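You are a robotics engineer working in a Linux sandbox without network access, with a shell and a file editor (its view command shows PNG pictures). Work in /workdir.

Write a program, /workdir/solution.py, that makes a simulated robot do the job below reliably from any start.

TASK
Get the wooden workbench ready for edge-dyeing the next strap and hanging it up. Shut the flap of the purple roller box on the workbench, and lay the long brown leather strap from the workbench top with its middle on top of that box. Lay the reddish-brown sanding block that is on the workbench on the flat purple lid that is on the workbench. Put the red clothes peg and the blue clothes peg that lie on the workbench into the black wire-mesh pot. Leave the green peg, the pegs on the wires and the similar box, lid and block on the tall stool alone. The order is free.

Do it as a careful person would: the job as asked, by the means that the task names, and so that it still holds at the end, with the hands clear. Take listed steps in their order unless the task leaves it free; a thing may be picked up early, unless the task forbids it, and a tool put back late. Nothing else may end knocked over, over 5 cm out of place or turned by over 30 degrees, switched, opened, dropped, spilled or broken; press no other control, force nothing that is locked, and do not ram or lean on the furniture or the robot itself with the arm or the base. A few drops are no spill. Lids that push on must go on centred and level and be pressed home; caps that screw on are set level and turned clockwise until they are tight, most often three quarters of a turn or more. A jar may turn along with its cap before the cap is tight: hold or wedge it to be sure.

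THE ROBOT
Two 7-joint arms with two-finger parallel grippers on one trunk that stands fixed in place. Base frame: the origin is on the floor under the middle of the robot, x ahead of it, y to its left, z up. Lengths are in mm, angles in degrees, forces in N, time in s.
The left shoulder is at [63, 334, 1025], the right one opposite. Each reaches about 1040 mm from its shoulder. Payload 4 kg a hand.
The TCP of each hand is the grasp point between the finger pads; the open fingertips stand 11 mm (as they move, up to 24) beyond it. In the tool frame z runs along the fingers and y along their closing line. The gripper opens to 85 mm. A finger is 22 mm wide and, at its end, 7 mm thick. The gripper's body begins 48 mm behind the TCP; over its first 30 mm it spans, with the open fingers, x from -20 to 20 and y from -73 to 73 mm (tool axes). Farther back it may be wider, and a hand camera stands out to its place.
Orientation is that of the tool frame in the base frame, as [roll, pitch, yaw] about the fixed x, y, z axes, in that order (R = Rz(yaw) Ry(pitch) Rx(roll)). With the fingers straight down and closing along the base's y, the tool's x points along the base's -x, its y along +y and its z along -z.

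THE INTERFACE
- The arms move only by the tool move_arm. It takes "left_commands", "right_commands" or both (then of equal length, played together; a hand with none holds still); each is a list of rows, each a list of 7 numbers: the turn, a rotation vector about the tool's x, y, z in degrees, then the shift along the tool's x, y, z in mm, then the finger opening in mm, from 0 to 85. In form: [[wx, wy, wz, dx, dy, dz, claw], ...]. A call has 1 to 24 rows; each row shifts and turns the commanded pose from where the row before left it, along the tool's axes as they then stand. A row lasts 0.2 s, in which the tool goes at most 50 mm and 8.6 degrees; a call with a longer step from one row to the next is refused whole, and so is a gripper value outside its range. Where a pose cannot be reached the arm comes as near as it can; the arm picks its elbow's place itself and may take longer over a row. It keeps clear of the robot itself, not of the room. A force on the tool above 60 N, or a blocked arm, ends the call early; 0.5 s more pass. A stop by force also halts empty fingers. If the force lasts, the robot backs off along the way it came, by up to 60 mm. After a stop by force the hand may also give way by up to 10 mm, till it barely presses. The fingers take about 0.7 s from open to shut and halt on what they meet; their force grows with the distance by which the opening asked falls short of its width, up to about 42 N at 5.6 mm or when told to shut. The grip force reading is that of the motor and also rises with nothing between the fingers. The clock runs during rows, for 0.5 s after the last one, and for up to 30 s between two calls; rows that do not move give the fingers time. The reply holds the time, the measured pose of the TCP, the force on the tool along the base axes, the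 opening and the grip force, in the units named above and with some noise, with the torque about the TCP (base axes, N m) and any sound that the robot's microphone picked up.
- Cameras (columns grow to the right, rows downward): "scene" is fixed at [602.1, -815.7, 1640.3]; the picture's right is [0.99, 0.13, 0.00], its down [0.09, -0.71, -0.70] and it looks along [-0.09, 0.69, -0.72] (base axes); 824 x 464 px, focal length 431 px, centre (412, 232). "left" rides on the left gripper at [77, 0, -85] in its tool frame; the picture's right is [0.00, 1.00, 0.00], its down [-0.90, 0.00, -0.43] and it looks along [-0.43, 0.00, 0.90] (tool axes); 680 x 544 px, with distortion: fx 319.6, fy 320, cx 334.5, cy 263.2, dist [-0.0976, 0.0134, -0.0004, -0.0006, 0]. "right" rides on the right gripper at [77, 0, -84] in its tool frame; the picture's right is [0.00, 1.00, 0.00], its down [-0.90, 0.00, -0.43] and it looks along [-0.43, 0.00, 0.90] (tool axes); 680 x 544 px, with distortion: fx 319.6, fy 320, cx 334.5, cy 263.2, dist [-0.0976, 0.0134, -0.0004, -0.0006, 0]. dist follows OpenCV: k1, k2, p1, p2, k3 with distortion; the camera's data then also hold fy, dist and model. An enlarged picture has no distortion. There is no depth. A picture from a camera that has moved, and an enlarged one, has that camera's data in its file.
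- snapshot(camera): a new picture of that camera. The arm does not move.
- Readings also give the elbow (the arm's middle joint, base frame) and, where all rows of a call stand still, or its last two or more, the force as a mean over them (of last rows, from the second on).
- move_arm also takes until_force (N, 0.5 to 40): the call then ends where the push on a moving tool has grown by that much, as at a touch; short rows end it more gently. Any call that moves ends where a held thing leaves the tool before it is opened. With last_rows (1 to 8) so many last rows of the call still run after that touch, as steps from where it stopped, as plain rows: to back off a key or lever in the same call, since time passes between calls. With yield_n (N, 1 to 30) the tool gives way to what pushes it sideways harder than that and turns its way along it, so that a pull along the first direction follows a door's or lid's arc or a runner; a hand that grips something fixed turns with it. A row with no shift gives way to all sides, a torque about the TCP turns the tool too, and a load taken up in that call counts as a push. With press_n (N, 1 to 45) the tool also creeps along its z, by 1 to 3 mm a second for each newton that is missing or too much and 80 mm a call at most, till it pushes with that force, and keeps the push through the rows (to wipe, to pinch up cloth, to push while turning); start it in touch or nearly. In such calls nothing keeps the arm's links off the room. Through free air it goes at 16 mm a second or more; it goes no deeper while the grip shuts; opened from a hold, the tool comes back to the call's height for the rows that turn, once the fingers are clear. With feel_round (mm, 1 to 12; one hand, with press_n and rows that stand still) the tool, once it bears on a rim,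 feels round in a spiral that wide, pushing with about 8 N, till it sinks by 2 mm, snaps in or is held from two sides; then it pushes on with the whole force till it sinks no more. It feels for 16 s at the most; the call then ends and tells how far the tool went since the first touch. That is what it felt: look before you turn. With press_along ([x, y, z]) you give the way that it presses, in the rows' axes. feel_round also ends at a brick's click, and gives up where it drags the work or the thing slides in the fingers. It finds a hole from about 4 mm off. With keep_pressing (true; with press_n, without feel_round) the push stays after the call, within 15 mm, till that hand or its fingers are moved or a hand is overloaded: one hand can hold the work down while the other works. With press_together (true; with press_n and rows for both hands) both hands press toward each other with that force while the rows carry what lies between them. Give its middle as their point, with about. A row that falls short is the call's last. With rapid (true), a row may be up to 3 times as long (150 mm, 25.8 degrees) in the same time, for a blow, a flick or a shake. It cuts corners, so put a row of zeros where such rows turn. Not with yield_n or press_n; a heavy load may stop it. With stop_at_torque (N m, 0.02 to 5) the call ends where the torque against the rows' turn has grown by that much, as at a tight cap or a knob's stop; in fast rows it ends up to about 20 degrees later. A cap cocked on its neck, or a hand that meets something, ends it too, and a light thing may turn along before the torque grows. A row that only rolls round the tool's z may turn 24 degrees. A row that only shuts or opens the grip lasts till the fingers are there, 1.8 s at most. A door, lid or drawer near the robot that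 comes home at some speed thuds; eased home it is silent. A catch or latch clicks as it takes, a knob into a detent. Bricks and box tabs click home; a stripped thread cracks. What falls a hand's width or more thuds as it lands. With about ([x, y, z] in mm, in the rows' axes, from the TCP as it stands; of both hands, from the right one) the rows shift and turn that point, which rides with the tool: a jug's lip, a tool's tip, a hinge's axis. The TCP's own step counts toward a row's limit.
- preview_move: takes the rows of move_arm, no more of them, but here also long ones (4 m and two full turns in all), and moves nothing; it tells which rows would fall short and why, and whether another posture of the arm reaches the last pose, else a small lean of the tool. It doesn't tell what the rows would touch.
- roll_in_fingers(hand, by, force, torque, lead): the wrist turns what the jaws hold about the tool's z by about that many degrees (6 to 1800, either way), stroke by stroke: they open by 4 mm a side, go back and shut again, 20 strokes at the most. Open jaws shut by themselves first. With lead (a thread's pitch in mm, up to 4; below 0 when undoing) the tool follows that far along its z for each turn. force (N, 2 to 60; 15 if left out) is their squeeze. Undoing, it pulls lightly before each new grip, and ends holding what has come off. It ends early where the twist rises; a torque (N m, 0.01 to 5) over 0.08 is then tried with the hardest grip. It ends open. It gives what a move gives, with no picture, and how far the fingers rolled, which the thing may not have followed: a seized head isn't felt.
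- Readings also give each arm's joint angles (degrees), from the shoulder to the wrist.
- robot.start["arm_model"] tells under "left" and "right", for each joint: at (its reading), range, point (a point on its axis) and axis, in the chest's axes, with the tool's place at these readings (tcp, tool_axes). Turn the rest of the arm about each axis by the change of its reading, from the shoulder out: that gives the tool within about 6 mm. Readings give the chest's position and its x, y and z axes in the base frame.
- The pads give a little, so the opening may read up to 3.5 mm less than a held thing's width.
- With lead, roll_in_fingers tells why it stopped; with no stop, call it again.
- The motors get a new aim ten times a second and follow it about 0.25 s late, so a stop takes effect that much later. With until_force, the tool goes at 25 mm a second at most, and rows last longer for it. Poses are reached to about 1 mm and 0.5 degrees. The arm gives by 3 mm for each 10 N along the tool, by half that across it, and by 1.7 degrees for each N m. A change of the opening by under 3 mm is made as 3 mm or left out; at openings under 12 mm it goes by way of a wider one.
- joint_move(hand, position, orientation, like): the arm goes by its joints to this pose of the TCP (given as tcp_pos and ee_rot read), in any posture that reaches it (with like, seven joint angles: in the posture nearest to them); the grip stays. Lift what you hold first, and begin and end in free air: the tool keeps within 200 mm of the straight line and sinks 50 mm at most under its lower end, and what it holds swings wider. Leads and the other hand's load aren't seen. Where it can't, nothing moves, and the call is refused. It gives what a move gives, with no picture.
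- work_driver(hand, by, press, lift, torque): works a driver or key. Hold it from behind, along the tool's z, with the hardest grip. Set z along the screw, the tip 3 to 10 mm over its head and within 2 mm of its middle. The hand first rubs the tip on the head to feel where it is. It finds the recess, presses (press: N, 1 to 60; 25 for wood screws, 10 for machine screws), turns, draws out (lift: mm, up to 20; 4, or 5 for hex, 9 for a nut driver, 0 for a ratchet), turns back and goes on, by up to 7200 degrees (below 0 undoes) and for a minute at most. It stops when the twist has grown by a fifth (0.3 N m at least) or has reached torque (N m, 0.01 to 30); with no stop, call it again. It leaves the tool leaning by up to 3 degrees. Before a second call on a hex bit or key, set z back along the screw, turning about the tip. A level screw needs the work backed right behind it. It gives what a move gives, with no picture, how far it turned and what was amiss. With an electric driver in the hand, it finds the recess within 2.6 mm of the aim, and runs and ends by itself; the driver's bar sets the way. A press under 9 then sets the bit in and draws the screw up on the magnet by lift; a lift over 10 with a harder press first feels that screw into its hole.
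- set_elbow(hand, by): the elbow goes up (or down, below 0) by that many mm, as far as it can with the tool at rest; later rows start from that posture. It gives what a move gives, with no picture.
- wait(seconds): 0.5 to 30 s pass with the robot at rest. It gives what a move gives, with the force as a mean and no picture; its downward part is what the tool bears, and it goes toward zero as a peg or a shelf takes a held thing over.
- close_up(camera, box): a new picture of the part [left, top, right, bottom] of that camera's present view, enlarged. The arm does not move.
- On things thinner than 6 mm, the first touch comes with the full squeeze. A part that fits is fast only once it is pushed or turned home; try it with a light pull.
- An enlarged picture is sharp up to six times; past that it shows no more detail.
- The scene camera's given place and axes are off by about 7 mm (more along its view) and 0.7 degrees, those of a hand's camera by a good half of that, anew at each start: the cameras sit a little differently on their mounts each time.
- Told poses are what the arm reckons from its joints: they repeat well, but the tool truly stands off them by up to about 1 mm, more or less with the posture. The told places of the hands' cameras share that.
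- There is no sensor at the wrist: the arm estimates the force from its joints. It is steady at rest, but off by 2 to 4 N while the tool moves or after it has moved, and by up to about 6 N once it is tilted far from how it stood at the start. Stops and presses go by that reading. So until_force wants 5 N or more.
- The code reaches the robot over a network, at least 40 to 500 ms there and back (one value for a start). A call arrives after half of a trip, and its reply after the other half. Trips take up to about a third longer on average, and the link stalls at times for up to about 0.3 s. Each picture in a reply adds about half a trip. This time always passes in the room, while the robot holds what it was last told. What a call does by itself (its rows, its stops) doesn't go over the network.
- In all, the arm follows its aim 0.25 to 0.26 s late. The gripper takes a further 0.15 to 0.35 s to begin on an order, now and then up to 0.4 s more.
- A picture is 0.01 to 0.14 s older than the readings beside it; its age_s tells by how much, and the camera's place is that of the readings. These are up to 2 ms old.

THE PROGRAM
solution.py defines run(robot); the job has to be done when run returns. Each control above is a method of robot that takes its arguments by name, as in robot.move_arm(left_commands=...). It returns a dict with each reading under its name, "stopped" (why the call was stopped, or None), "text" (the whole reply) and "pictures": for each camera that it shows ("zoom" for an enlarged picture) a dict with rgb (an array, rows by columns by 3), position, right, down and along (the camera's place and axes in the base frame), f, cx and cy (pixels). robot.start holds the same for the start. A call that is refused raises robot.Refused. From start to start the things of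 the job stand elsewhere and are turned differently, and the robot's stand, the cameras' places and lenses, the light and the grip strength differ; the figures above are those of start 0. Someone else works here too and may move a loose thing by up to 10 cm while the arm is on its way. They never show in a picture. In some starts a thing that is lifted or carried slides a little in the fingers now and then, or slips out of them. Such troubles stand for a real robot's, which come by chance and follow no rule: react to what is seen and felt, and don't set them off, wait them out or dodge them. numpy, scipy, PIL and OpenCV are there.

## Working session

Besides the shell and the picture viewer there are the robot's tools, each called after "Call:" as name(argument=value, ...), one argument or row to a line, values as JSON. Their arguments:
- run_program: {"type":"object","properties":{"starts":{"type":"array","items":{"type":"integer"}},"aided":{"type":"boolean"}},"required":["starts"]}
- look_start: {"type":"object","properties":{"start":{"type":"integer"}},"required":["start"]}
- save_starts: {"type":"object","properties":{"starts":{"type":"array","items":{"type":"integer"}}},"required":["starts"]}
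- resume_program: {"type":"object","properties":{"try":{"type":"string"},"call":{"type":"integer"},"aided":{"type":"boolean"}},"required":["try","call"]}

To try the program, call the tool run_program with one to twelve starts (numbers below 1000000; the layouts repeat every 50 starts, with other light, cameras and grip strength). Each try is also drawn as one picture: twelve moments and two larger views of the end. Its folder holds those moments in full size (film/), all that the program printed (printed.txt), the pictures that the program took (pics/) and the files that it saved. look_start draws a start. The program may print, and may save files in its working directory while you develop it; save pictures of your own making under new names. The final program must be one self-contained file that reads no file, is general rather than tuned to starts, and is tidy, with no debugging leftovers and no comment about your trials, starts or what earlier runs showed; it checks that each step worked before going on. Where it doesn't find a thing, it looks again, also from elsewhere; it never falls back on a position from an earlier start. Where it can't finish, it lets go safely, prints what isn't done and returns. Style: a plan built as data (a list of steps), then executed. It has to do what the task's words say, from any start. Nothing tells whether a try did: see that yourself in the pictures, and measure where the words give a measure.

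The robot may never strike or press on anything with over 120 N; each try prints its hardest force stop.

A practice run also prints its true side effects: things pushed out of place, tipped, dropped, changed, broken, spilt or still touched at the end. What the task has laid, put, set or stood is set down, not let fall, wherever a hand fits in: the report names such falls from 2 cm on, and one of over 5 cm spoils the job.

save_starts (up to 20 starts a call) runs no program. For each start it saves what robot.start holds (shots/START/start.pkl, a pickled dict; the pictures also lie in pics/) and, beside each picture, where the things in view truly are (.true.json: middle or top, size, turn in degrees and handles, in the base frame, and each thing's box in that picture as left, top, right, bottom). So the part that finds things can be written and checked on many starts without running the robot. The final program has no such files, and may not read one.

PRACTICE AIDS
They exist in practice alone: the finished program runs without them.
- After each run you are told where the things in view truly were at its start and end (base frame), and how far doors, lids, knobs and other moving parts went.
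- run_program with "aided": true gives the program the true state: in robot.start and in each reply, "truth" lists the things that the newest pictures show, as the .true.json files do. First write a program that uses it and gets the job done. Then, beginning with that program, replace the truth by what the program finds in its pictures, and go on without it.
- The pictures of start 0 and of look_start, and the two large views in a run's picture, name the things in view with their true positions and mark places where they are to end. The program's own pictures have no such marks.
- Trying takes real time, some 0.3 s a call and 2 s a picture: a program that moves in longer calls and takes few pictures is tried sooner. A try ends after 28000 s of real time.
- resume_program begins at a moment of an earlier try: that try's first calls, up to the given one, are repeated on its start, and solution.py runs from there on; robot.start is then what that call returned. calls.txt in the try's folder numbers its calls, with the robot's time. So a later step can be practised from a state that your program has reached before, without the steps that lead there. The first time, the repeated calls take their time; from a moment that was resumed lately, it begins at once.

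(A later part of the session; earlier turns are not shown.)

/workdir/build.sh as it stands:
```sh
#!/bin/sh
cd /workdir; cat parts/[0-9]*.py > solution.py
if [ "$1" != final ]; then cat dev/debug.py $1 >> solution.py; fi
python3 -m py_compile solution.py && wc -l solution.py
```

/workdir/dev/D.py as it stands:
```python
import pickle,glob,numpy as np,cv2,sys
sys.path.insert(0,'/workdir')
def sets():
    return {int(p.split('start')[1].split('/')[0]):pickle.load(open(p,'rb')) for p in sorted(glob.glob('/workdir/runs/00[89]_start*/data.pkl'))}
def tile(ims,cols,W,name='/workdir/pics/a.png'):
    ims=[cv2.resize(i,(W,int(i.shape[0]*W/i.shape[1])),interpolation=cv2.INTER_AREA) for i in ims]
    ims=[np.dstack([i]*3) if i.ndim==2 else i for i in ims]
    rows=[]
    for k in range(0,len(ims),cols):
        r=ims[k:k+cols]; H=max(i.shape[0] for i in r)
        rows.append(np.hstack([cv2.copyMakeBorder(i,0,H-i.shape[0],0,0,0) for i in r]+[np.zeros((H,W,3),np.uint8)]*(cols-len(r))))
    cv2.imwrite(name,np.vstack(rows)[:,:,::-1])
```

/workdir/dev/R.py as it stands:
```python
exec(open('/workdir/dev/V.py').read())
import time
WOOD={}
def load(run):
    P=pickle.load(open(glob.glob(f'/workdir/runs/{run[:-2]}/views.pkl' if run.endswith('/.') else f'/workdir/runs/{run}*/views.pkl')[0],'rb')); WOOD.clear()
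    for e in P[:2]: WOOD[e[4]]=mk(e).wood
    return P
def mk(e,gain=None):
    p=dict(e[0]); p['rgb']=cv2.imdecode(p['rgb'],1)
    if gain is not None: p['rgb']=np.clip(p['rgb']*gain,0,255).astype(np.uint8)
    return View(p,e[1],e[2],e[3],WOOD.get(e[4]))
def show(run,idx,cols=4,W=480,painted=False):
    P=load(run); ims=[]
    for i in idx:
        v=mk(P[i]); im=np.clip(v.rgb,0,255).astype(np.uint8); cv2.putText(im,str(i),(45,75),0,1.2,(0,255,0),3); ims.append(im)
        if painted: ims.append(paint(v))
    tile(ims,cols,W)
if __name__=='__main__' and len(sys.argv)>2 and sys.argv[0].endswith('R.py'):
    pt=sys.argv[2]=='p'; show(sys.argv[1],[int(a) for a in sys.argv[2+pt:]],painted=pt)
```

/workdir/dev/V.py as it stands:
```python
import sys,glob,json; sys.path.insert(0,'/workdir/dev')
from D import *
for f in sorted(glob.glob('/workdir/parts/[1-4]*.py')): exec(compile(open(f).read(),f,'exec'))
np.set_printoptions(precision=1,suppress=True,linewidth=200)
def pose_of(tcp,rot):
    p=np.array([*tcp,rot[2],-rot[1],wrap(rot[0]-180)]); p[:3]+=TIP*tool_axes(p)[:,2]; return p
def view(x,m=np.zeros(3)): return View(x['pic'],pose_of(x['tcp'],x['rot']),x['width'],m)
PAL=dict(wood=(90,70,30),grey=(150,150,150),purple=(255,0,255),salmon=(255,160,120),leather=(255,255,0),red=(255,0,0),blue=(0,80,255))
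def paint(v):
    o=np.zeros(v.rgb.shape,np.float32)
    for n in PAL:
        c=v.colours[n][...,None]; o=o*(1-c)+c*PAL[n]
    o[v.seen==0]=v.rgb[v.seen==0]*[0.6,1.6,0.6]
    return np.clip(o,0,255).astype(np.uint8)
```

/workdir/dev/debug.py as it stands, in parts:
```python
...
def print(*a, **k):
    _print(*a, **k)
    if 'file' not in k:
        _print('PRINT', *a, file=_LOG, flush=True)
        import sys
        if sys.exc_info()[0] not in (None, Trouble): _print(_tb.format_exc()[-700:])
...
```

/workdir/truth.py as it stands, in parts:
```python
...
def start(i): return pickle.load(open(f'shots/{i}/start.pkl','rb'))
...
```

Call:
run_program(
  starts=[23,27,22,21],
  aided=true,
)

```text
start 23: the program ran to its end; ended at 317 s after 182 calls; force stops 0; side effects: none; picture: runs/026_start23/film.png
truly, at the start (base frame, mm): sanding block middle [736.0, 341.0, 808.0], turned 84.0 degrees; roller box lid middle [646.0, 91.0, 810.0], turned -136.0 degrees; clothes peg middle [740.0, -229.0, 806.0], turned -43.0 degrees; pen pot middle [578.0, -486.0, 849.0], turned -98.0 degrees; clothes peg middle [740.0, -349.0, 806.0], turned -45.0 degrees; roller box flap middle [649.0, -282.0, 858.0], turned to 115.0 degrees (shut 0.0, open 115.0); 19 mm leather strap middle [836.0, 35.0, 801.0], its own corners [[820.0, -121.0, 801.0], [854.0, -405.0, 801.0], [854.0, 475.0, 801.0], [835.0, 475.0, 801.0]], 100% lying open; roller box middle [657.0, -218.0, 816.0], turned 90.0 degrees; dye roller middle [656.0, -195.0, 821.0], turned to -0.0 degrees (shut 0.0, open 360.0)
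truly, at the end (base frame, mm): sanding block middle [647.0, 91.0, 828.0], turned 45.0 degrees; roller box lid middle [646.0, 91.0, 810.0], turned -136.0 degrees; clothes peg middle [573.0, -490.0, 823.0], turned 29.0 degrees; pen pot middle [578.0, -486.0, 849.0], turned -98.0 degrees; clothes peg middle [577.0, -489.0, 810.0], turned 30.0 degrees; roller box flap middle [650.0, -242.0, 831.0], turned to -0.0 degrees (shut 0.0, open 115.0); 19 mm leather strap middle [668.0, -208.0, 816.0], its own corners [[666.0, -357.0, 804.0], [734.0, -634.0, 802.0], [648.0, 211.0, 801.0], [630.0, 209.0, 801.0]], 100% lying open; roller box middle [657.0, -218.0, 816.0], turned 90.0 degrees; peg jaw middle [578.0, -487.0, 823.0], turned to -0.0 degrees (shut 0.0, open 27.0); peg jaw middle [583.0, -490.0, 810.0], turned to -0.0 degrees (shut 0.0, open 27.0)
truly, parts that move: roller box flap turns from 0 (shut) to 115 (open) degrees: 115 at the start, -0 to 115 on the way, -0 at the end; dye roller turns from 0 (shut) to 360 (open) degrees: -0 at the start, -0 to 1.1 on the way, 0.1 at the end; peg jaw turns from 0 (shut) to 27 (open) degrees: -0 at the start, -0 to -0 on the way, -0 at the end; peg jaw turns from 0 (shut) to 27 (open) degrees: -0 at the start, -0 to -0 on the way, -0 at the end; peg jaw turns from 0 (shut) to 27 (open) degrees: -0 at the start, -0 to -0 on the way, -0 at the end; buckle prong turns from 0 (shut) to 170 (open) degrees: -0 at the start, -0 to -0 on the way, -0 at the end; buckle prong turns from 0 (shut) to 170 (open) degrees: -0 at the start, -0 to -0 on the way, -0 at the end; peg jaw turns from 0 (shut) to 27 (open) degrees: -0 at the start, -0 to -0 on the way, -0 at the end
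all steps are done

start 27: the program ran to its end; ended at 443 s after 222 calls; force stops 0; side effects: none; picture: runs/026_start27/film.png
truly, at the start (base frame, mm): sanding block middle [689.0, 143.0, 808.0], turned 162.0 degrees; roller box lid middle [607.0, 336.0, 810.0], turned 122.0 degrees; clothes peg middle [690.0, -129.0, 806.0], turned -44.0 degrees; pen pot middle [510.0, -120.0, 849.0], turned -132.0 degrees; clothes peg middle [690.0, -249.0, 806.0], turned -44.0 degrees; roller box flap middle [572.0, 65.0, 858.0], turned to 115.0 degrees (shut 0.0, open 115.0); 19 mm leather strap middle [786.0, 135.0, 801.0], its own corners [[770.0, -21.0, 801.0], [804.0, -305.0, 801.0], [804.0, 575.0, 801.0], [785.0, 575.0, 801.0]], 100% lying open; roller box middle [522.0, 24.0, 816.0], turned -134.0 degrees; dye roller middle [507.0, 7.0, 821.0], turned to -0.0 degrees (shut 0.0, open 360.0); peg jaw middle [695.0, -130.0, 806.0], turned to -0.0 degrees (shut 0.0, open 27.0); peg jaw middle [695.0, -250.0, 806.0], turned to -0.0 degrees (shut 0.0, open 27.0)
truly, at the end (base frame, mm): sanding block middle [607.0, 336.0, 828.0], turned 122.0 degrees; roller box lid middle [607.0, 336.0, 810.0], turned 122.0 degrees; clothes peg middle [511.0, -123.0, 823.0], turned 174.0 degrees; pen pot middle [510.0, -120.0, 849.0], turned -132.0 degrees; clothes peg middle [508.0, -120.0, 810.0], turned 143.0 degrees; roller box flap middle [545.0, 36.0, 831.0], turned to -0.0 degrees (shut 0.0, open 115.0); 19 mm leather strap middle [552.0, 32.0, 808.0], its own corners [[556.0, -119.0, 802.0], [610.0, -399.0, 801.0], [512.0, 465.0, 802.0], [493.0, 462.0, 802.0]], 100% lying open; roller box middle [523.0, 24.0, 816.0], turned -134.0 degrees
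truly, parts that move: roller box flap turns from 0 (shut) to 115 (open) degrees: 115 at the start, -0 to 115 on the way, -0 at the end; dye roller turns from 0 (shut) to 360 (open) degrees: -0 at the start, -0 to 0.2 on the way, 0.2 at the end; peg jaw turns from 0 (shut) to 27 (open) degrees: -0 at the start, -0 to -0 on the way, -0 at the end; peg jaw turns from 0 (shut) to 27 (open) degrees: -0 at the start, -0 to -0 on the way, -0 at the end; peg jaw turns from 0 (shut) to 27 (open) degrees: -0 at the start, -0 to -0 on the way, -0 at the end; buckle prong turns from 0 (shut) to 170 (open) degrees: -0 at the start, -0 to -0 on the way, -0 at the end; desk fan speed dial turns from 0 (shut) to 120 (open) degrees: 0 at the start, 0 to 0 on the way, 0 at the end; peg jaw turns from 0 (shut) to 27 (open) degrees: -0 at the start, -0 to -0 on the way, -0 at the end
all steps are done

start 22: the program ran to its end; ended at 293 s after 165 calls; force stops 0; side effects: none; picture: runs/026_start22/film.png
truly, at the start (base frame, mm): sanding block middle [693.0, 489.0, 808.0], turned 60.0 degrees; roller box lid middle [695.0, 78.0, 810.0], turned -150.0 degrees; clothes peg middle [740.0, -179.0, 806.0], turned -43.0 degrees; pen pot middle [640.0, -315.0, 849.0], turned 157.0 degrees; clothes peg middle [740.0, -299.0, 806.0], turned -45.0 degrees; roller box flap middle [582.0, -131.0, 858.0], turned to 115.0 degrees (shut 0.0, open 115.0); 19 mm leather strap middle [836.0, 85.0, 801.0], its own corners [[820.0, -71.0, 801.0], [854.0, -355.0, 801.0], [854.0, 525.0, 801.0], [835.0, 525.0, 801.0]], 100% lying open; roller box middle [597.0, -68.0, 816.0], turned 83.0 degrees; dye roller middle [599.0, -45.0, 821.0], turned to -0.0 degrees (shut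 0.0, open 360.0)
truly, at the end (base frame, mm): sanding block middle [697.0, 78.0, 828.0], turned 30.0 degrees; roller box lid middle [695.0, 78.0, 810.0], turned -150.0 degrees; clothes peg middle [644.0, -318.0, 823.0], turned -138.0 degrees; pen pot middle [640.0, -315.0, 849.0], turned 157.0 degrees; clothes peg middle [638.0, -318.0, 810.0], turned 52.0 degrees; roller box flap middle [587.0, -91.0, 831.0], turned to -0.0 degrees (shut 0.0, open 115.0); 19 mm leather strap middle [596.0, -91.0, 810.0], its own corners [[566.0, -240.0, 801.0], [579.0, -526.0, 802.0], [655.0, 341.0, 801.0], [636.0, 342.0, 801.0]], 100% lying open; roller box middle [597.0, -68.0, 816.0], turned 83.0 degrees; peg jaw middle [635.0, -323.0, 810.0], turned to -0.0 degrees (shut 0.0, open 27.0); peg jaw middle [649.0, -319.0, 823.0], turned to -0.0 degrees (shut 0.0, open 27.0)
truly, parts that move: roller box flap turns from 0 (shut) to 115 (open) degrees: 115 at the start, -0 to 115 on the way, -0 at the end; dye roller turns from 0 (shut) to 360 (open) degrees: -0 at the start, -2.4 to 20.3 on the way, 20.3 at the end; peg jaw turns from 0 (shut) to 27 (open) degrees: -0 at the start, -0 to -0 on the way, -0 at the end; peg jaw turns from 0 (shut) to 27 (open) degrees: -0 at the start, -0 to -0 on the way, -0 at the end; buckle prong turns from 0 (shut) to 170 (open) degrees: -0 at the start, -0 to -0 on the way, -0 at the end; peg jaw turns from 0 (shut) to 27 (open) degrees: -0 at the start, -0 to -0 on the way, -0 at the end; peg jaw turns from 0 (shut) to 27 (open) degrees: -0 at the start, -0 to -0 on the way, -0 at the end; peg jaw turns from 0 (shut) to 27 (open) degrees: -0 at the start, -0 to -0 on the way, -0 at the end
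all steps are done

start 21: the program ran to its end; ended at 303 s after 166 calls; force stops 0; side effects: none; picture: runs/026_start21/film.png
truly, at the start (base frame, mm): sanding block middle [679.0, 559.0, 808.0], turned -10.0 degrees; roller box lid middle [622.0, 421.0, 810.0], turned 61.0 degrees; clothes peg middle [740.0, -129.0, 806.0], turned -43.0 degrees; pen pot middle [611.0, -151.0, 849.0], turned -169.0 degrees; clothes peg middle [740.0, -249.0, 806.0], turned -44.0 degrees; roller box flap middle [559.0, 22.0, 858.0], turned to 115.0 degrees (shut 0.0, open 115.0); 19 mm leather strap middle [836.0, 135.0, 801.0], its own corners [[820.0, -21.0, 801.0], [854.0, -305.0, 801.0], [854.0, 575.0, 801.0], [835.0, 575.0, 801.0]], 100% lying open; roller box middle [602.0, 71.0, 816.0], turned 55.0 degrees
truly, at the end (base frame, mm): sanding block middle [626.0, 420.0, 828.0], turned 63.0 degrees; roller box lid middle [622.0, 421.0, 810.0], turned 61.0 degrees; clothes peg middle [609.0, -153.0, 823.0], turned 14.0 degrees; pen pot middle [611.0, -151.0, 849.0], turned -169.0 degrees; clothes peg middle [618.0, -151.0, 810.0], turned 8.0 degrees; roller box flap middle [583.0, 56.0, 831.0], turned to -0.0 degrees (shut 0.0, open 115.0); 19 mm leather strap middle [641.0, 78.0, 812.0], its own corners [[657.0, -70.0, 801.0], [730.0, -347.0, 802.0], [572.0, 496.0, 802.0], [553.0, 492.0, 801.0]], 100% lying open; roller box middle [603.0, 71.0, 816.0], turned 55.0 degrees
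truly, parts that move: roller box flap turns from 0 (shut) to 115 (open) degrees: 115 at the start, -0 to 115 on the way, -0 at the end; dye roller turns from 0 (shut) to 360 (open) degrees: -0 at the start, -0 to 10.4 on the way, 10.4 at the end; peg jaw turns from 0 (shut) to 27 (open) degrees: -0 at the start, -0 to -0 on the way, -0 at the end; peg jaw turns from 0 (shut) to 27 (open) degrees: -0 at the start, -0 to -0 on the way, -0 at the end; desk fan vanes turns from 0 (shut) to 180 (open) degrees: 0 at the start, 0 to 0 on the way, 0 at the end; peg jaw turns from 0 (shut) to 27 (open) degrees: -0 at the start, -0 to -0 on the way, -0 at the end; peg jaw turns from 0 (shut) to 27 (open) degrees: -0 at the start, -0 to -0 on the way, -0 at the end; peg jaw turns from 0 (shut) to 27 (open) degrees: -0 at the start, -0 to -0 on the way, -0 at the end
all steps are done
```

```bash
cd /workdir; python3 - <<'E'
import cv2,numpy as np,glob
ims=[]
for s in (21,27,22,23):
    fs=sorted(glob.glob(f'runs/026_start{s}/film/*')); print(fs[-3:])
E
grep -n "STEP put the blue" -A32 runs/026_start23/log.txt | cut -c1-230; cat runs/022_start23/printed.txt | head -20; grep -n "try_hand" runs/026*/log.txt
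```

```text
['runs/026_start21/film/09_226s.png', 'runs/026_start21/film/10_271s.png', 'runs/026_start21/film/11_303s.png']
['runs/026_start27/film/09_308s.png', 'runs/026_start27/film/10_362s.png', 'runs/026_start27/film/11_443s.png']
['runs/026_start22/film/09_214s.png', 'runs/026_start22/film/10_256s.png', 'runs/026_start22/film/11_293s.png']
['runs/026_start23/film/09_228s.png', 'runs/026_start23/film/10_272s.png', 'runs/026_start23/film/11_317s.png']
112:==== STEP put the blue peg into the pot
113-choose right [ 746.4 -228.8  801.9  -25.5   -3.    -3. ] cost 22.5 clear [14.5]
114-   t138.9 l [ 430.9  539.1 1069.4   -0.2   10.     0. ] w85.3 F[-1.4 -0.1 -1.3] q[-50  10 -20  88] r [ 746.2 -228.5  940.1  -25.7    2.     0.4] w46.2 F[-2.1  1.4 -0.3] q[ 7 62 -5 17]  
115-view 23 right [('ng block', [736, 341, 808], 84.0), (' box lid', [646, 91, 810], -136.0), ('thes peg', [740, -229, 806], -43.0), ('pen pot', [578, -486, 849], -98.0), ('thes peg', [577, -489, 810], 145.0), ('box flap', [650, -
116-     fit blue 13.0 [ 745.4 -225.9  289.5] -> [ 741.7 -231.1  289. ] q0.80
117-choose right [ 742.6 -234.   801.4  -26.    -6.     0. ] cost 21.0 clear [11.3]
118-   t144.7 l [ 431.   538.9 1069.3   -0.2   10.     0. ] w85.3 F[-1.   1.8 -1.1] q[-50  10 -20  88] r [ 743.3 -235.   836.3  -26.3   -5.     0.4] w46.2 F[0.8 2.  0. ] q[ 5 71 -6 16]  
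119-view 24 right [('ng block', [736, 341, 808], 84.0), (' box lid', [646, 91, 810], -136.0), ('thes peg', [740, -229, 806], -43.0), ('pen pot', [578, -486, 849], -98.0), ('thes peg', [577, -489, 810], 145.0), ('box flap', [650, -
120-     fit blue 13.0 [ 741.7 -231.1  289. ] -> [ 741.2 -231.3  290. ] q0.83
121-choose right [ 742.2 -234.1  801.4  -25.    -6.     0. ] cost 21.0 clear [11.5]
122-   t146.3 l [ 430.9  538.9 1069.4   -0.2   10.     0. ] w85.3 F[-1.   1.7 -1.1] q[-50  10 -20  88] r [ 742.8 -234.2  820.7  -25.4   -5.7    0.2] w46.2 F[1.7 1.  0.1] q[ 5 73 -6 15]  
123-   t147.9 l [ 430.9  538.9 1069.4   -0.2   10.     0. ] w85.3 F[-1.   1.7 -1.1] q[-50  10 -20  88] r [ 743.  -234.6  800.   -25.4   -5.7    0.1] w46.2 F[-0.4  0.7  0.7] q[ 5 73 -6 18]  
124-   t149.5 l [ 430.9  539.  1069.4   -0.2   10.     0. ] w85.3 F[-1.2  1.7 -1.2] q[-50  10 -20  88] r [ 743.7 -234.1  802.5  -25.    -5.6    0.2] w26.5 F[-1.5  1.9  2.4] q[ 5 73 -6 18]  
125-   t151.4 l [ 430.9  538.9 1069.3   -0.2   10.     0. ] w85.3 F[-1.7  1.7 -0.8] q[-50  10 -20  88] r [ 742.7 -234.1  938.8  -25.1   -0.8    3.2] w26.5 F[0.6 1.3 1.2] q[ 5 62 -6 17]  
126-choose right [ 581.2 -489.8  872.6  -30.     0.     0. ] cost 1.2 clear [96.1]
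127-   t153.7 l [ 431.   538.9 1069.3   -0.2   10.     0. ] w85.3 F[-1.   1.4 -1.8] q[-50  10 -20  88] r [ 580.9 -488.8  942.   -30.1   -0.     0.2] w26.5 F[ 0.5  0.2 -0.5] q[-21  35  -7  71]  
128-view 25 right [('ng block', [736, 341, 808], 84.0), (' box lid', [646, 91, 810], -136.0), ('thes peg', [574, -482, 946], -35.0), ('pen pot', [578, -486, 849], -98.0), ('thes peg', [577, -489, 810], 145.0), ('box flap', [650, -
129-     fit blue 13.0 [ 741.2 -231.3  290. ] -> [ 736.9 -231.8  308. ] q0.80
130-     fit grey 98.0 [ 580.5 -487.     0. ] -> [ 580.  -488.5    0. ] q0.52
131-choose right [ 585.  -491.2  873.   -30.     0.     0. ] cost 1.2 clear [92.3]
132-   t155.7 l [ 431.   538.9 1069.4   -0.2   10.     0. ] w85.3 F[-1.2  1.5 -1.7] q[-50  10 -20  88] r [ 585.  -491.2  912.   -30.1   -0.     0. ] w26.5 F[-0.3  1.  -0.4] q[-21  37  -7  73]  
133-view 26 right [('ng block', [736, 341, 808], 84.0), (' box lid', [646, 91, 810], -136.0), ('thes peg', [578, -484, 916], -35.0), ('pen pot', [578, -486, 849], -98.0), ('thes peg', [577, -489, 810], 145.0), ('box flap', [650, -
134-     fit blue 13.0 [ 736.9 -231.8  308. ] -> [ 736.4 -230.3  308. ] q0.78
135-     fit grey 98.0 [ 580.  -488.5    0. ] -> [ 580.  -487.5    0. ] q0.42
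136-locate pot [ 580.  -487.5    0. ] floor 800 q0.42
137-choose right [ 585.3 -491.8  873.1  -30.     0.     0. ] cost 1.2 clear [91.9]
138-   t156.9 l [ 430.9  538.9 1069.4   -0.2   10.     0. ] w85.3 F[-1.   1.7 -1.7] q[-50  10 -20  88] r [ 585.5 -491.9  908.6  -30.1   -0.     0. ] w26.5 F[-0.5  1.1 -1.7] q[-21  38  -7  73]  
139-   t159.3 l [ 430.9  538.9 1069.4   -0.2   10.     0. ] w85.3 F[-1.   1.9 -1.8] q[-50  10 -20  88] r [ 585.2 -492.   872.5  -30.1   -0.     0. ] w26.5 F[-0.3  0.8  0.4] q[-21  40  -6  76]  
140-view 27 right [('ng block', [736, 341, 808], 84.0), (' box lid', [646, 91, 810], -136.0), ('thes peg', [578, -485, 876], -35.0), ('pen pot', [578, -486, 849], -98.0), ('thes peg', [577, -489, 810], 145.0), ('box flap', [650, -
141-     fit blue 13.0 [ 736.4 -230.3  308. ] -> [ 733.5 -227.5  308.5] q0.75
142-is_in_pot False
143-   t160.7 l [ 431.   538.8 1069.3   -0.2   10.     0. ] w85.3 F[-1.   1.7 -1.7] q[-50  10 -20  88] r [ 585.4 -491.6  939.9  -30.1   -0.     0.1] w26.5 F[-0.3  0.7 -1.2] q[-21  36  -8  70]  
144-choose right [ 587.9 -494.8  873.5  -30.     0.     0. ] cost 1.2 clear [89.3]
put the blue peg into the pot: the fingers came down on something beside the blue peg
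put the blue peg into the pot: the fingers came down on something beside the blue peg
put the blue peg into the pot: the fingers came down on something beside the blue peg
put the blue peg into the pot: the fingers came down on something beside the blue peg
put the blue peg into the pot: the fingers came down on something beside the blue peg
put the blue peg into the pot: the fingers came down on something beside the blue peg
put the blue peg into the pot: the fingers came down on something beside the blue peg
put the blue peg into the pot: the fingers came down on something beside the blue peg
put the blue peg into the pot: the fingers came down on something beside the blue peg
put the blue peg into the pot: the fingers came down on something beside the blue peg
all steps are done
runs/026_start21/log.txt:22:try_hand left height 800.4 (seen 803.5) mount [ 3.2 -5.4  1.5]
runs/026_start21/log.txt:31:try_hand right height 800.1 (seen 803.5) mount [ 3.5 -4.2  1.7]
runs/026_start22/log.txt:21:try_hand left height 800.4 (seen 804.5) mount [ 2.  -0.8  0.9]
runs/026_start22/log.txt:30:try_hand right height 799.9 (seen 804.5) mount [ 7.4 -0.6  3.6]
runs/026_start23/log.txt:21:try_hand left height 800.2 (seen 802.5) mount [-0.1  4.3 -0. ]
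runs/026_start23/log.txt:31:try_hand right height 801.6 (seen 802.5) mount [-0.9  2.5 -0.4]
runs/026_start27/log.txt:21:try_hand left height 800.1 (seen 801.0) mount [-2.8 -5.1 -1.3]
runs/026_start27/log.txt:30:try_hand right height 800.4 (seen 801.0) mount [ 3.5 -2.   1.7]
```

```bash
cd /workdir; sed -n 144,175p runs/026_start23/log.txt | grep -v "^view" | sed 's/ l \[.*q\[-50[^r]*r / r /' | cut -c1-200; sed -n 66,112p runs/022_start23/calls.txt | tr '\n' ';'; python3 dev/R.py 026_start23 p 27 30
```

```text
choose right [ 587.9 -494.8  873.5  -30.     0.     0. ] cost 1.2 clear [89.3]
   t161.7 r [ 587.9 -495.1  943.   -30.1   -0.     0. ] w26.5 F[-0.6  0.8  0. ] q[-21  37  -8  69]  
     fit blue 13.0 [ 733.5 -227.5  308.5] -> [ 736.  -230.6  307.5] q0.80
     fit grey 98.0 [ 580.  -487.5    0. ] -> [ 580.  -487.5    0. ] q0.56
choose right [ 585.8 -491.5  873.1  -30.     0.     0. ] cost 1.2 clear [91.5]
   t163.9 r [ 585.9 -491.5  912.8  -30.1   -0.     0. ] w26.5 F[ 1.2  0.2 -0.1] q[-21  38  -8  73]  
     fit blue 13.0 [ 736.  -230.6  307.5] -> [ 735.4 -229.8  307. ] q0.77
     fit grey 98.0 [ 580.  -487.5    0. ] -> [ 580.5 -487.5    0. ] q0.42
locate pot [ 580.5 -487.5    0. ] floor 800 q0.42
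choose right [ 586.8 -492.3  873.2  -30.     0.     0. ] cost 1.2 clear [90.5]
   t165.1 r [ 586.6 -492.4  909.2  -30.1   -0.     0. ] w26.5 F[0.4 1.2 0.3] q[-21  38  -8  73]  
   t167.5 r [ 587.2 -492.5  872.7  -30.1   -0.     0. ] w26.5 F[ 1.1  0.7 -0.7] q[-21  40  -7  76]  
     fit blue 13.0 [ 735.4 -229.8  307. ] -> [ 732.3 -226.6  309. ] q0.71
is_in_pot False
   t168.8 r [ 586.8 -492.3  940.5  -30.1   -0.     0. ] w26.5 F[-0.5  0.9 -2. ] q[-21  36  -7  69]  
choose right [ 589.6 -495.8  873.7  -30.     0.     0. ] cost 1.2 clear [87.6]
   t169.8 r [ 589.9 -496.4  942.9  -30.1   -0.     0. ] w26.5 F[ 0.6  0.1 -1.3] q[-21  37  -7  68]  
     fit blue 13.0 [ 732.3 -226.6  309. ] -> [ 736.5 -230.3  308. ] q0.81
     fit grey 98.0 [ 580.5 -487.5    0. ] -> [ 580.  -487.5    0. ] q0.56
choose right [ 585.3 -491.8  873.1  -30.     0.     0. ] cost 1.2 clear [92.]
   t172.1 r [ 585.4 -491.9  912.9  -30.1   -0.     0. ] w26.5 F[-0.4  0.6  0.9] q[-21  37  -7  73]  
     fit blue 13.0 [ 736.5 -230.3  308. ] -> [ 737.1 -231.   308.5] q0.75
     fit grey 98.0 [ 580.  -487.5    0. ] -> [ 580. -488.    0.] q0.42
locate pot [ 580. -488.    0.] floor 800 q0.42
choose right [ 584.7 -491.4  873.   -30.     0.     0. ] cost 1.2 clear [92.5]
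   t173.2 r [ 585.7 -492.   908.6  -30.1   -0.     0. ] w26.5 F[-0.4  0.6 -1. ] q[-21  38  -7  73]  
   t175.6 r [ 585.  -490.8  872.7  -30.1   -0.     0. ] w26.5 F[-0.1  0.7  0. ] q[-21  40  -6  77]  
66 127.0 s move_arm;67 127.1 s snapshot;68 128.6 s move_arm;69 130.5 s move_arm;70 134.3 s move_arm;71 134.4 s snapshot;72 137.8 s move_arm;73 137.9 s snapshot;74 143.6 s move_arm;75 143.7 s snapshot;76 145.2 s move_arm;77 147.0 s move_arm;78 148.8 s move_arm;79 151.8 s move_arm;80 153.3 s move_arm;81 153.4 s snapshot;82 153.6 s snapshot;83 156.0 s move_arm;84 156.0 s snapshot;85 156.2 s snapshot;86 158.8 s move_arm;87 159.6 s move_arm;88 159.7 s snapshot;89 160.0 s snapshot;90 167.7 s move_arm;91 169.7 s move_arm;92 169.8 s snapshot;93 174.7 s move_arm;94 174.8 s snapshot;95 176.3 s move_arm;96 178.0 s move_arm;97 179.8 s move_arm;98 182.8 s move_arm;99 184.3 s move_arm;100 184.4 s snapshot;101 184.5 s snapshot;102 186.9 s move_arm;103 187.0 s snapshot;104 187.1 s snapshot;105 189.1 s move_arm;106 189.1 s snapshot;107 189.3 s snapshot;108 196.0 s move_arm;109 198.1 s move_arm;110 198.2 s snapshot;111 203.9 s move_arm;112 203.9 s snapshot;
```

View /workdir/pics/a.png

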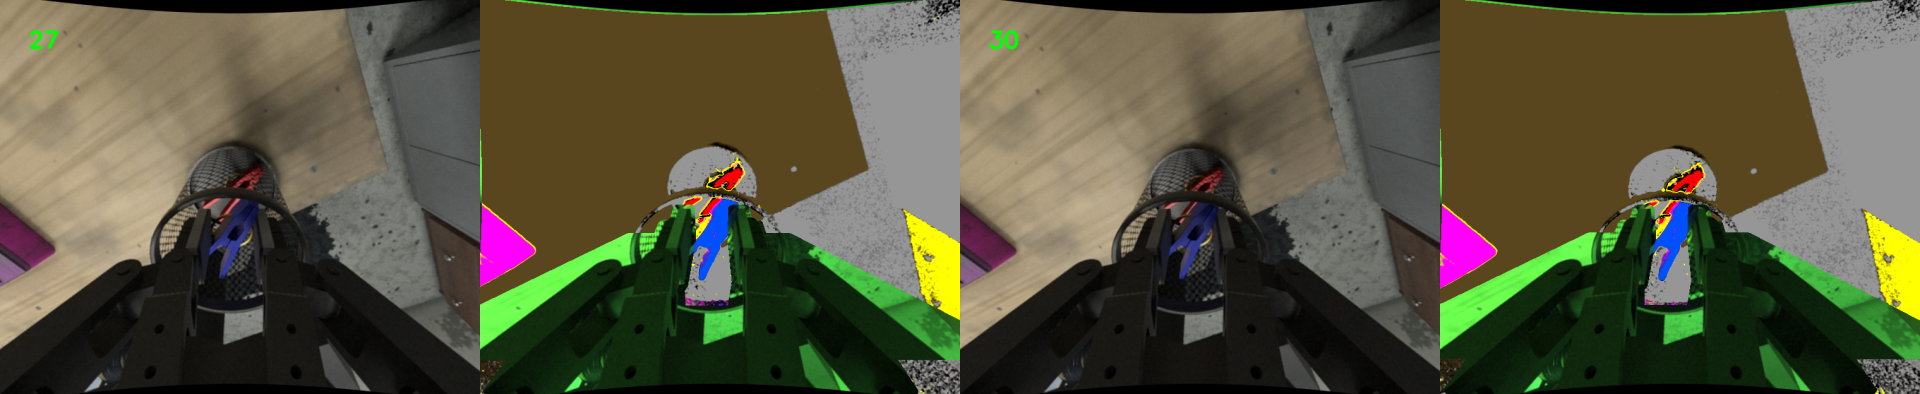

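```bash
cd /workdir; cat > solution.py <<'E'
def run(robot):
    print(robot.start["text"][:1500])
    r=robot.wait(seconds=0.5); print(r["text"][:600])
    import cv2
    cv2.imwrite('z_scene.png',robot.close_up(camera="scene",box=[330,120,600,330])["pictures"]["zoom"]["rgb"][:,:,::-1])
    cv2.imwrite('z_right.png',robot.snapshot(camera="right")["pictures"]["right"]["rgb"][:,:,::-1])
E
grep -c "is_in_pot False" runs/01[89]*/log.txt runs/02*/log.txt | grep -v ":0"
```

```text
runs/026_start23/log.txt:2
runs/026_start27/log.txt:1
```

Call:
resume_program(
  try="022_start23",
  call=77,
)

```text
start 23: the program ran to its end; ended at 148 s after 3 calls; force stops 0; side effects: spare peg jaw is still touched; picture: runs/027_start23/film.png
truly, at the start (base frame, mm): sanding block middle [736.0, 341.0, 808.0], turned 84.0 degrees; roller box lid middle [646.0, 91.0, 810.0], turned -136.0 degrees; clothes peg middle [740.0, -229.0, 806.0], turned -43.0 degrees; pen pot middle [578.0, -486.0, 849.0], turned -98.0 degrees; clothes peg middle [740.0, -349.0, 806.0], turned -45.0 degrees; roller box flap middle [649.0, -282.0, 858.0], turned to 115.0 degrees (shut 0.0, open 115.0); 19 mm leather strap middle [836.0, 35.0, 801.0], its own corners [[820.0, -121.0, 801.0], [854.0, -405.0, 801.0], [854.0, 475.0, 801.0], [835.0, 475.0, 801.0]], 100% lying open; roller box middle [657.0, -218.0, 816.0], turned 90.0 degrees; dye roller middle [656.0, -195.0, 821.0], turned to -0.0 degrees (shut 0.0, open 360.0)
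truly, at the end (base frame, mm): sanding block middle [736.0, 341.0, 808.0], turned 84.0 degrees; roller box lid middle [646.0, 91.0, 810.0], turned -136.0 degrees; clothes peg middle [739.0, -229.0, 807.0], turned -165.0 degrees; pen pot middle [578.0, -486.0, 849.0], turned -98.0 degrees; clothes peg middle [583.0, -486.0, 810.0], turned 88.0 degrees; roller box flap middle [650.0, -242.0, 831.0], turned to -0.0 degrees (shut 0.0, open 115.0); 19 mm leather strap middle [836.0, 35.0, 801.0], its own corners [[820.0, -121.0, 801.0], [854.0, -405.0, 801.0], [854.0, 475.0, 801.0], [835.0, 475.0, 801.0]], 100% lying open; roller box middle [658.0, -218.0, 816.0], turned 90.0 degrees; peg jaw middle [745.0, -230.0, 807.0], turned to -0.0 degrees (shut 0.0, open 27.0); dye roller middle [657.0, -195.0, 821.0], turned to -0.1 degrees (shut 0.0, open 360.0); sponge middle [940.0, -250.0, 816.0]; wooden edge slicker middle [998.0, -140.0, 813.0], turned 92.0 degrees; leather offcut middle [840.0, -500.0, 801.0], its own corners [[870.0, -521.0, 801.0], [876.0, -503.0, 801.0], [810.0, -479.0, 801.0], [804.0, -497.0, 801.0]], 100% lying open; peg jaw middle [588.0, -487.0, 810.0], turned to -0.0 degrees (shut 0.0, open 27.0); dye brush middle [1065.0, -185.0, 806.0], turned 88.0 degrees; mixing cup middle [1065.0, -50.0, 838.0], turned 0.0 degrees
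truly, parts that move: roller box flap turns from 0 (shut) to 115 (open) degrees: 115 at the start, -0 to 115 on the way, -0 at the end; dye roller turns from 0 (shut) to 360 (open) degrees: -0 at the start, -0.1 to -0 on the way, -0.1 at the end; peg jaw turns from 0 (shut) to 27 (open) degrees: -0 at the start, -0 to -0 on the way, -0 at the end; peg jaw turns from 0 (shut) to 27 (open) degrees: -0 at the start, -0 to -0 on the way, -0 at the end; desk fan vanes turns from 0 (shut) to 180 (open) degrees: 0 at the start, 0 to 0 on the way, 0 at the end; peg jaw turns from 0 (shut) to 27 (open) degrees: -0 at the start, -0 to -0 on the way, -0 at the end; desk fan speed dial turns from 0 (shut) to 120 (open) degrees: 0 at the start, 0 to 0 on the way, 0 at the end; peg jaw turns from 0 (shut) to 27 (open) degrees: -0 at the start, -0 to -0 on the way, -0 at the end
time_s: 147.0
left_tcp_pos: [424.9, 538.6, 1093.0]
left_ee_rot: [179.9, -10.5, 0.1]
left_ft_force: [-1.1, -1.1, 0.4]
left_wrist_torque: [0.16, -0.09, 0.12]
left_grip_width: 85.3
left_grip_force: 0.0
left_joint angles: [-48.8, 9.2, -17.3, 89.1, -3.0, 73.2, 32.4]
left_elbow: [98.9, 382.8, 1439.9]
right_tcp_pos: [745.1, -233.9, 834.3]
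right_ee_rot: [-179.8, 5.9, -25.5]
right_ft_force: [1.3, 1.0, 0.9]
right_wrist_torque: [-0.09, 0.24, 0.07]
right_grip_width: 46.2
right_grip_force: 0.1
right_joint angles: [5.5, 74.0, -7.5, 16.1, 3.8, 94.9, -33.3]
right_elbow: [463.1, -297.1, 1140.9]
right joints allow a turn about the tool's z of: [140.0, -210.0]
chest position: [0.0, 0.0, 1024.9]
chest axes: [[1.0, 0.0, 0.0], [0.0, 1.0, 0.0], [0.0, 0.0, 1.0]]
stopped in row 5 (right hand): the force on the tool changed by as much as was asked; the commanded pose now lies on the row's line, as far along as the tool got
time_s: 148.0
left_tcp_pos: [424.9, 538.6, 1093.0]
left_ee_rot: [179.9, -10.5, 0.1]
left_ft_force: [-1.0, -1.0, 0.4]
left_mean force: [-1.02, -0.97, 0.46]
left_wrist_torque: [0.14, -0.08, 0.12]
left_grip_width: 85.3
left_grip_force: 0.0
left_joint angles: [-48.8, 9.2, -17.3, 89.1, -3.0, 73.2, 32.4]
left_elbow: [98.9, 382.8, 1439.9]
right_tcp_pos: [744.2, -234.1, 834.4]
right_ee_rot: [-179.9, 6.0, -25.5]
right_ft_force: [1.3, 1.3, 0.1]
right_mean force: [1.54, 1.27, 0.79]
right_wrist_torque: [-0.09, 0.12, 0.09]
right_grip_width: 46.2
right_grip_force: 0.5
right_joint angles: [5.5, 73.8, -7.5, 1
```

```bash
cd /workdir; ./build.sh; python3 - <<'E'
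exec(open('/workdir/dev/V.py').read())
fs=sorted(glob.glob('runs/022_start23/pics/*_right.png')); 
import re
L=[(f,json.load(open(f[:-3]+'json'))['position']) for f in fs]
c=[f for f,p in L if p[2]<1000 and abs(p[1]+260)<40]; print(c)
ims=[cv2.imread(f)[130:420,170:500,::-1] for f in c[:3]+c[-1:]]+[cv2.imread('runs/027_start23/z_right.png')[130:420,170:500,::-1]]
tile(ims,5,384)
for f in c: print(json.load(open(f[:-3]+'json'))['position'],json.load(open(f[:-3]+'json'))['along'])
E
```

```text
1574 solution.py
['runs/022_start23/pics/072_right.png', 'runs/022_start23/pics/095_right.png', 'runs/022_start23/pics/117_right.png', 'runs/022_start23/pics/138_right.png', 'runs/022_start23/pics/158_right.png', 'runs/022_start23/pics/258_right.png', 'runs/022_start23/pics/278_right.png', 'runs/022_start23/pics/298_right.png', 'runs/022_start23/pics/318_right.png', 'runs/022_start23/pics/337_right.png', 'runs/022_start23/pics/356_right.png', 'runs/022_start23/pics/375_right.png']
[719.5, -279.6, 945.9] [0.1299, -0.4098, -0.9029]
[819.9, -274.2, 940.2] [-0.4535, 0.2267, -0.8619]
[818.5, -273.7, 939.5] [-0.4535, 0.2341, -0.8599]
[818.9, -273.4, 940.9] [-0.4524, 0.228, -0.8622]
[819.6, -273.6, 939.6] [-0.4554, 0.2299, -0.8601]
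[819.7, -273.0, 938.8] [-0.4538, 0.2258, -0.862]
[819.0, -274.2, 940.5] [-0.4504, 0.23, -0.8627]
[819.1, -273.4, 940.0] [-0.4542, 0.2304, -0.8606]
[818.8, -272.4, 938.8] [-0.4573, 0.2227, -0.861]
[819.0, -273.9, 940.1] [-0.451, 0.237, -0.8605]
[818.6, -275.5, 939.8] [-0.4552, 0.237, -0.8583]
[820.8, -273.4, 941.8] [-0.4531, 0.225, -0.8626]
```

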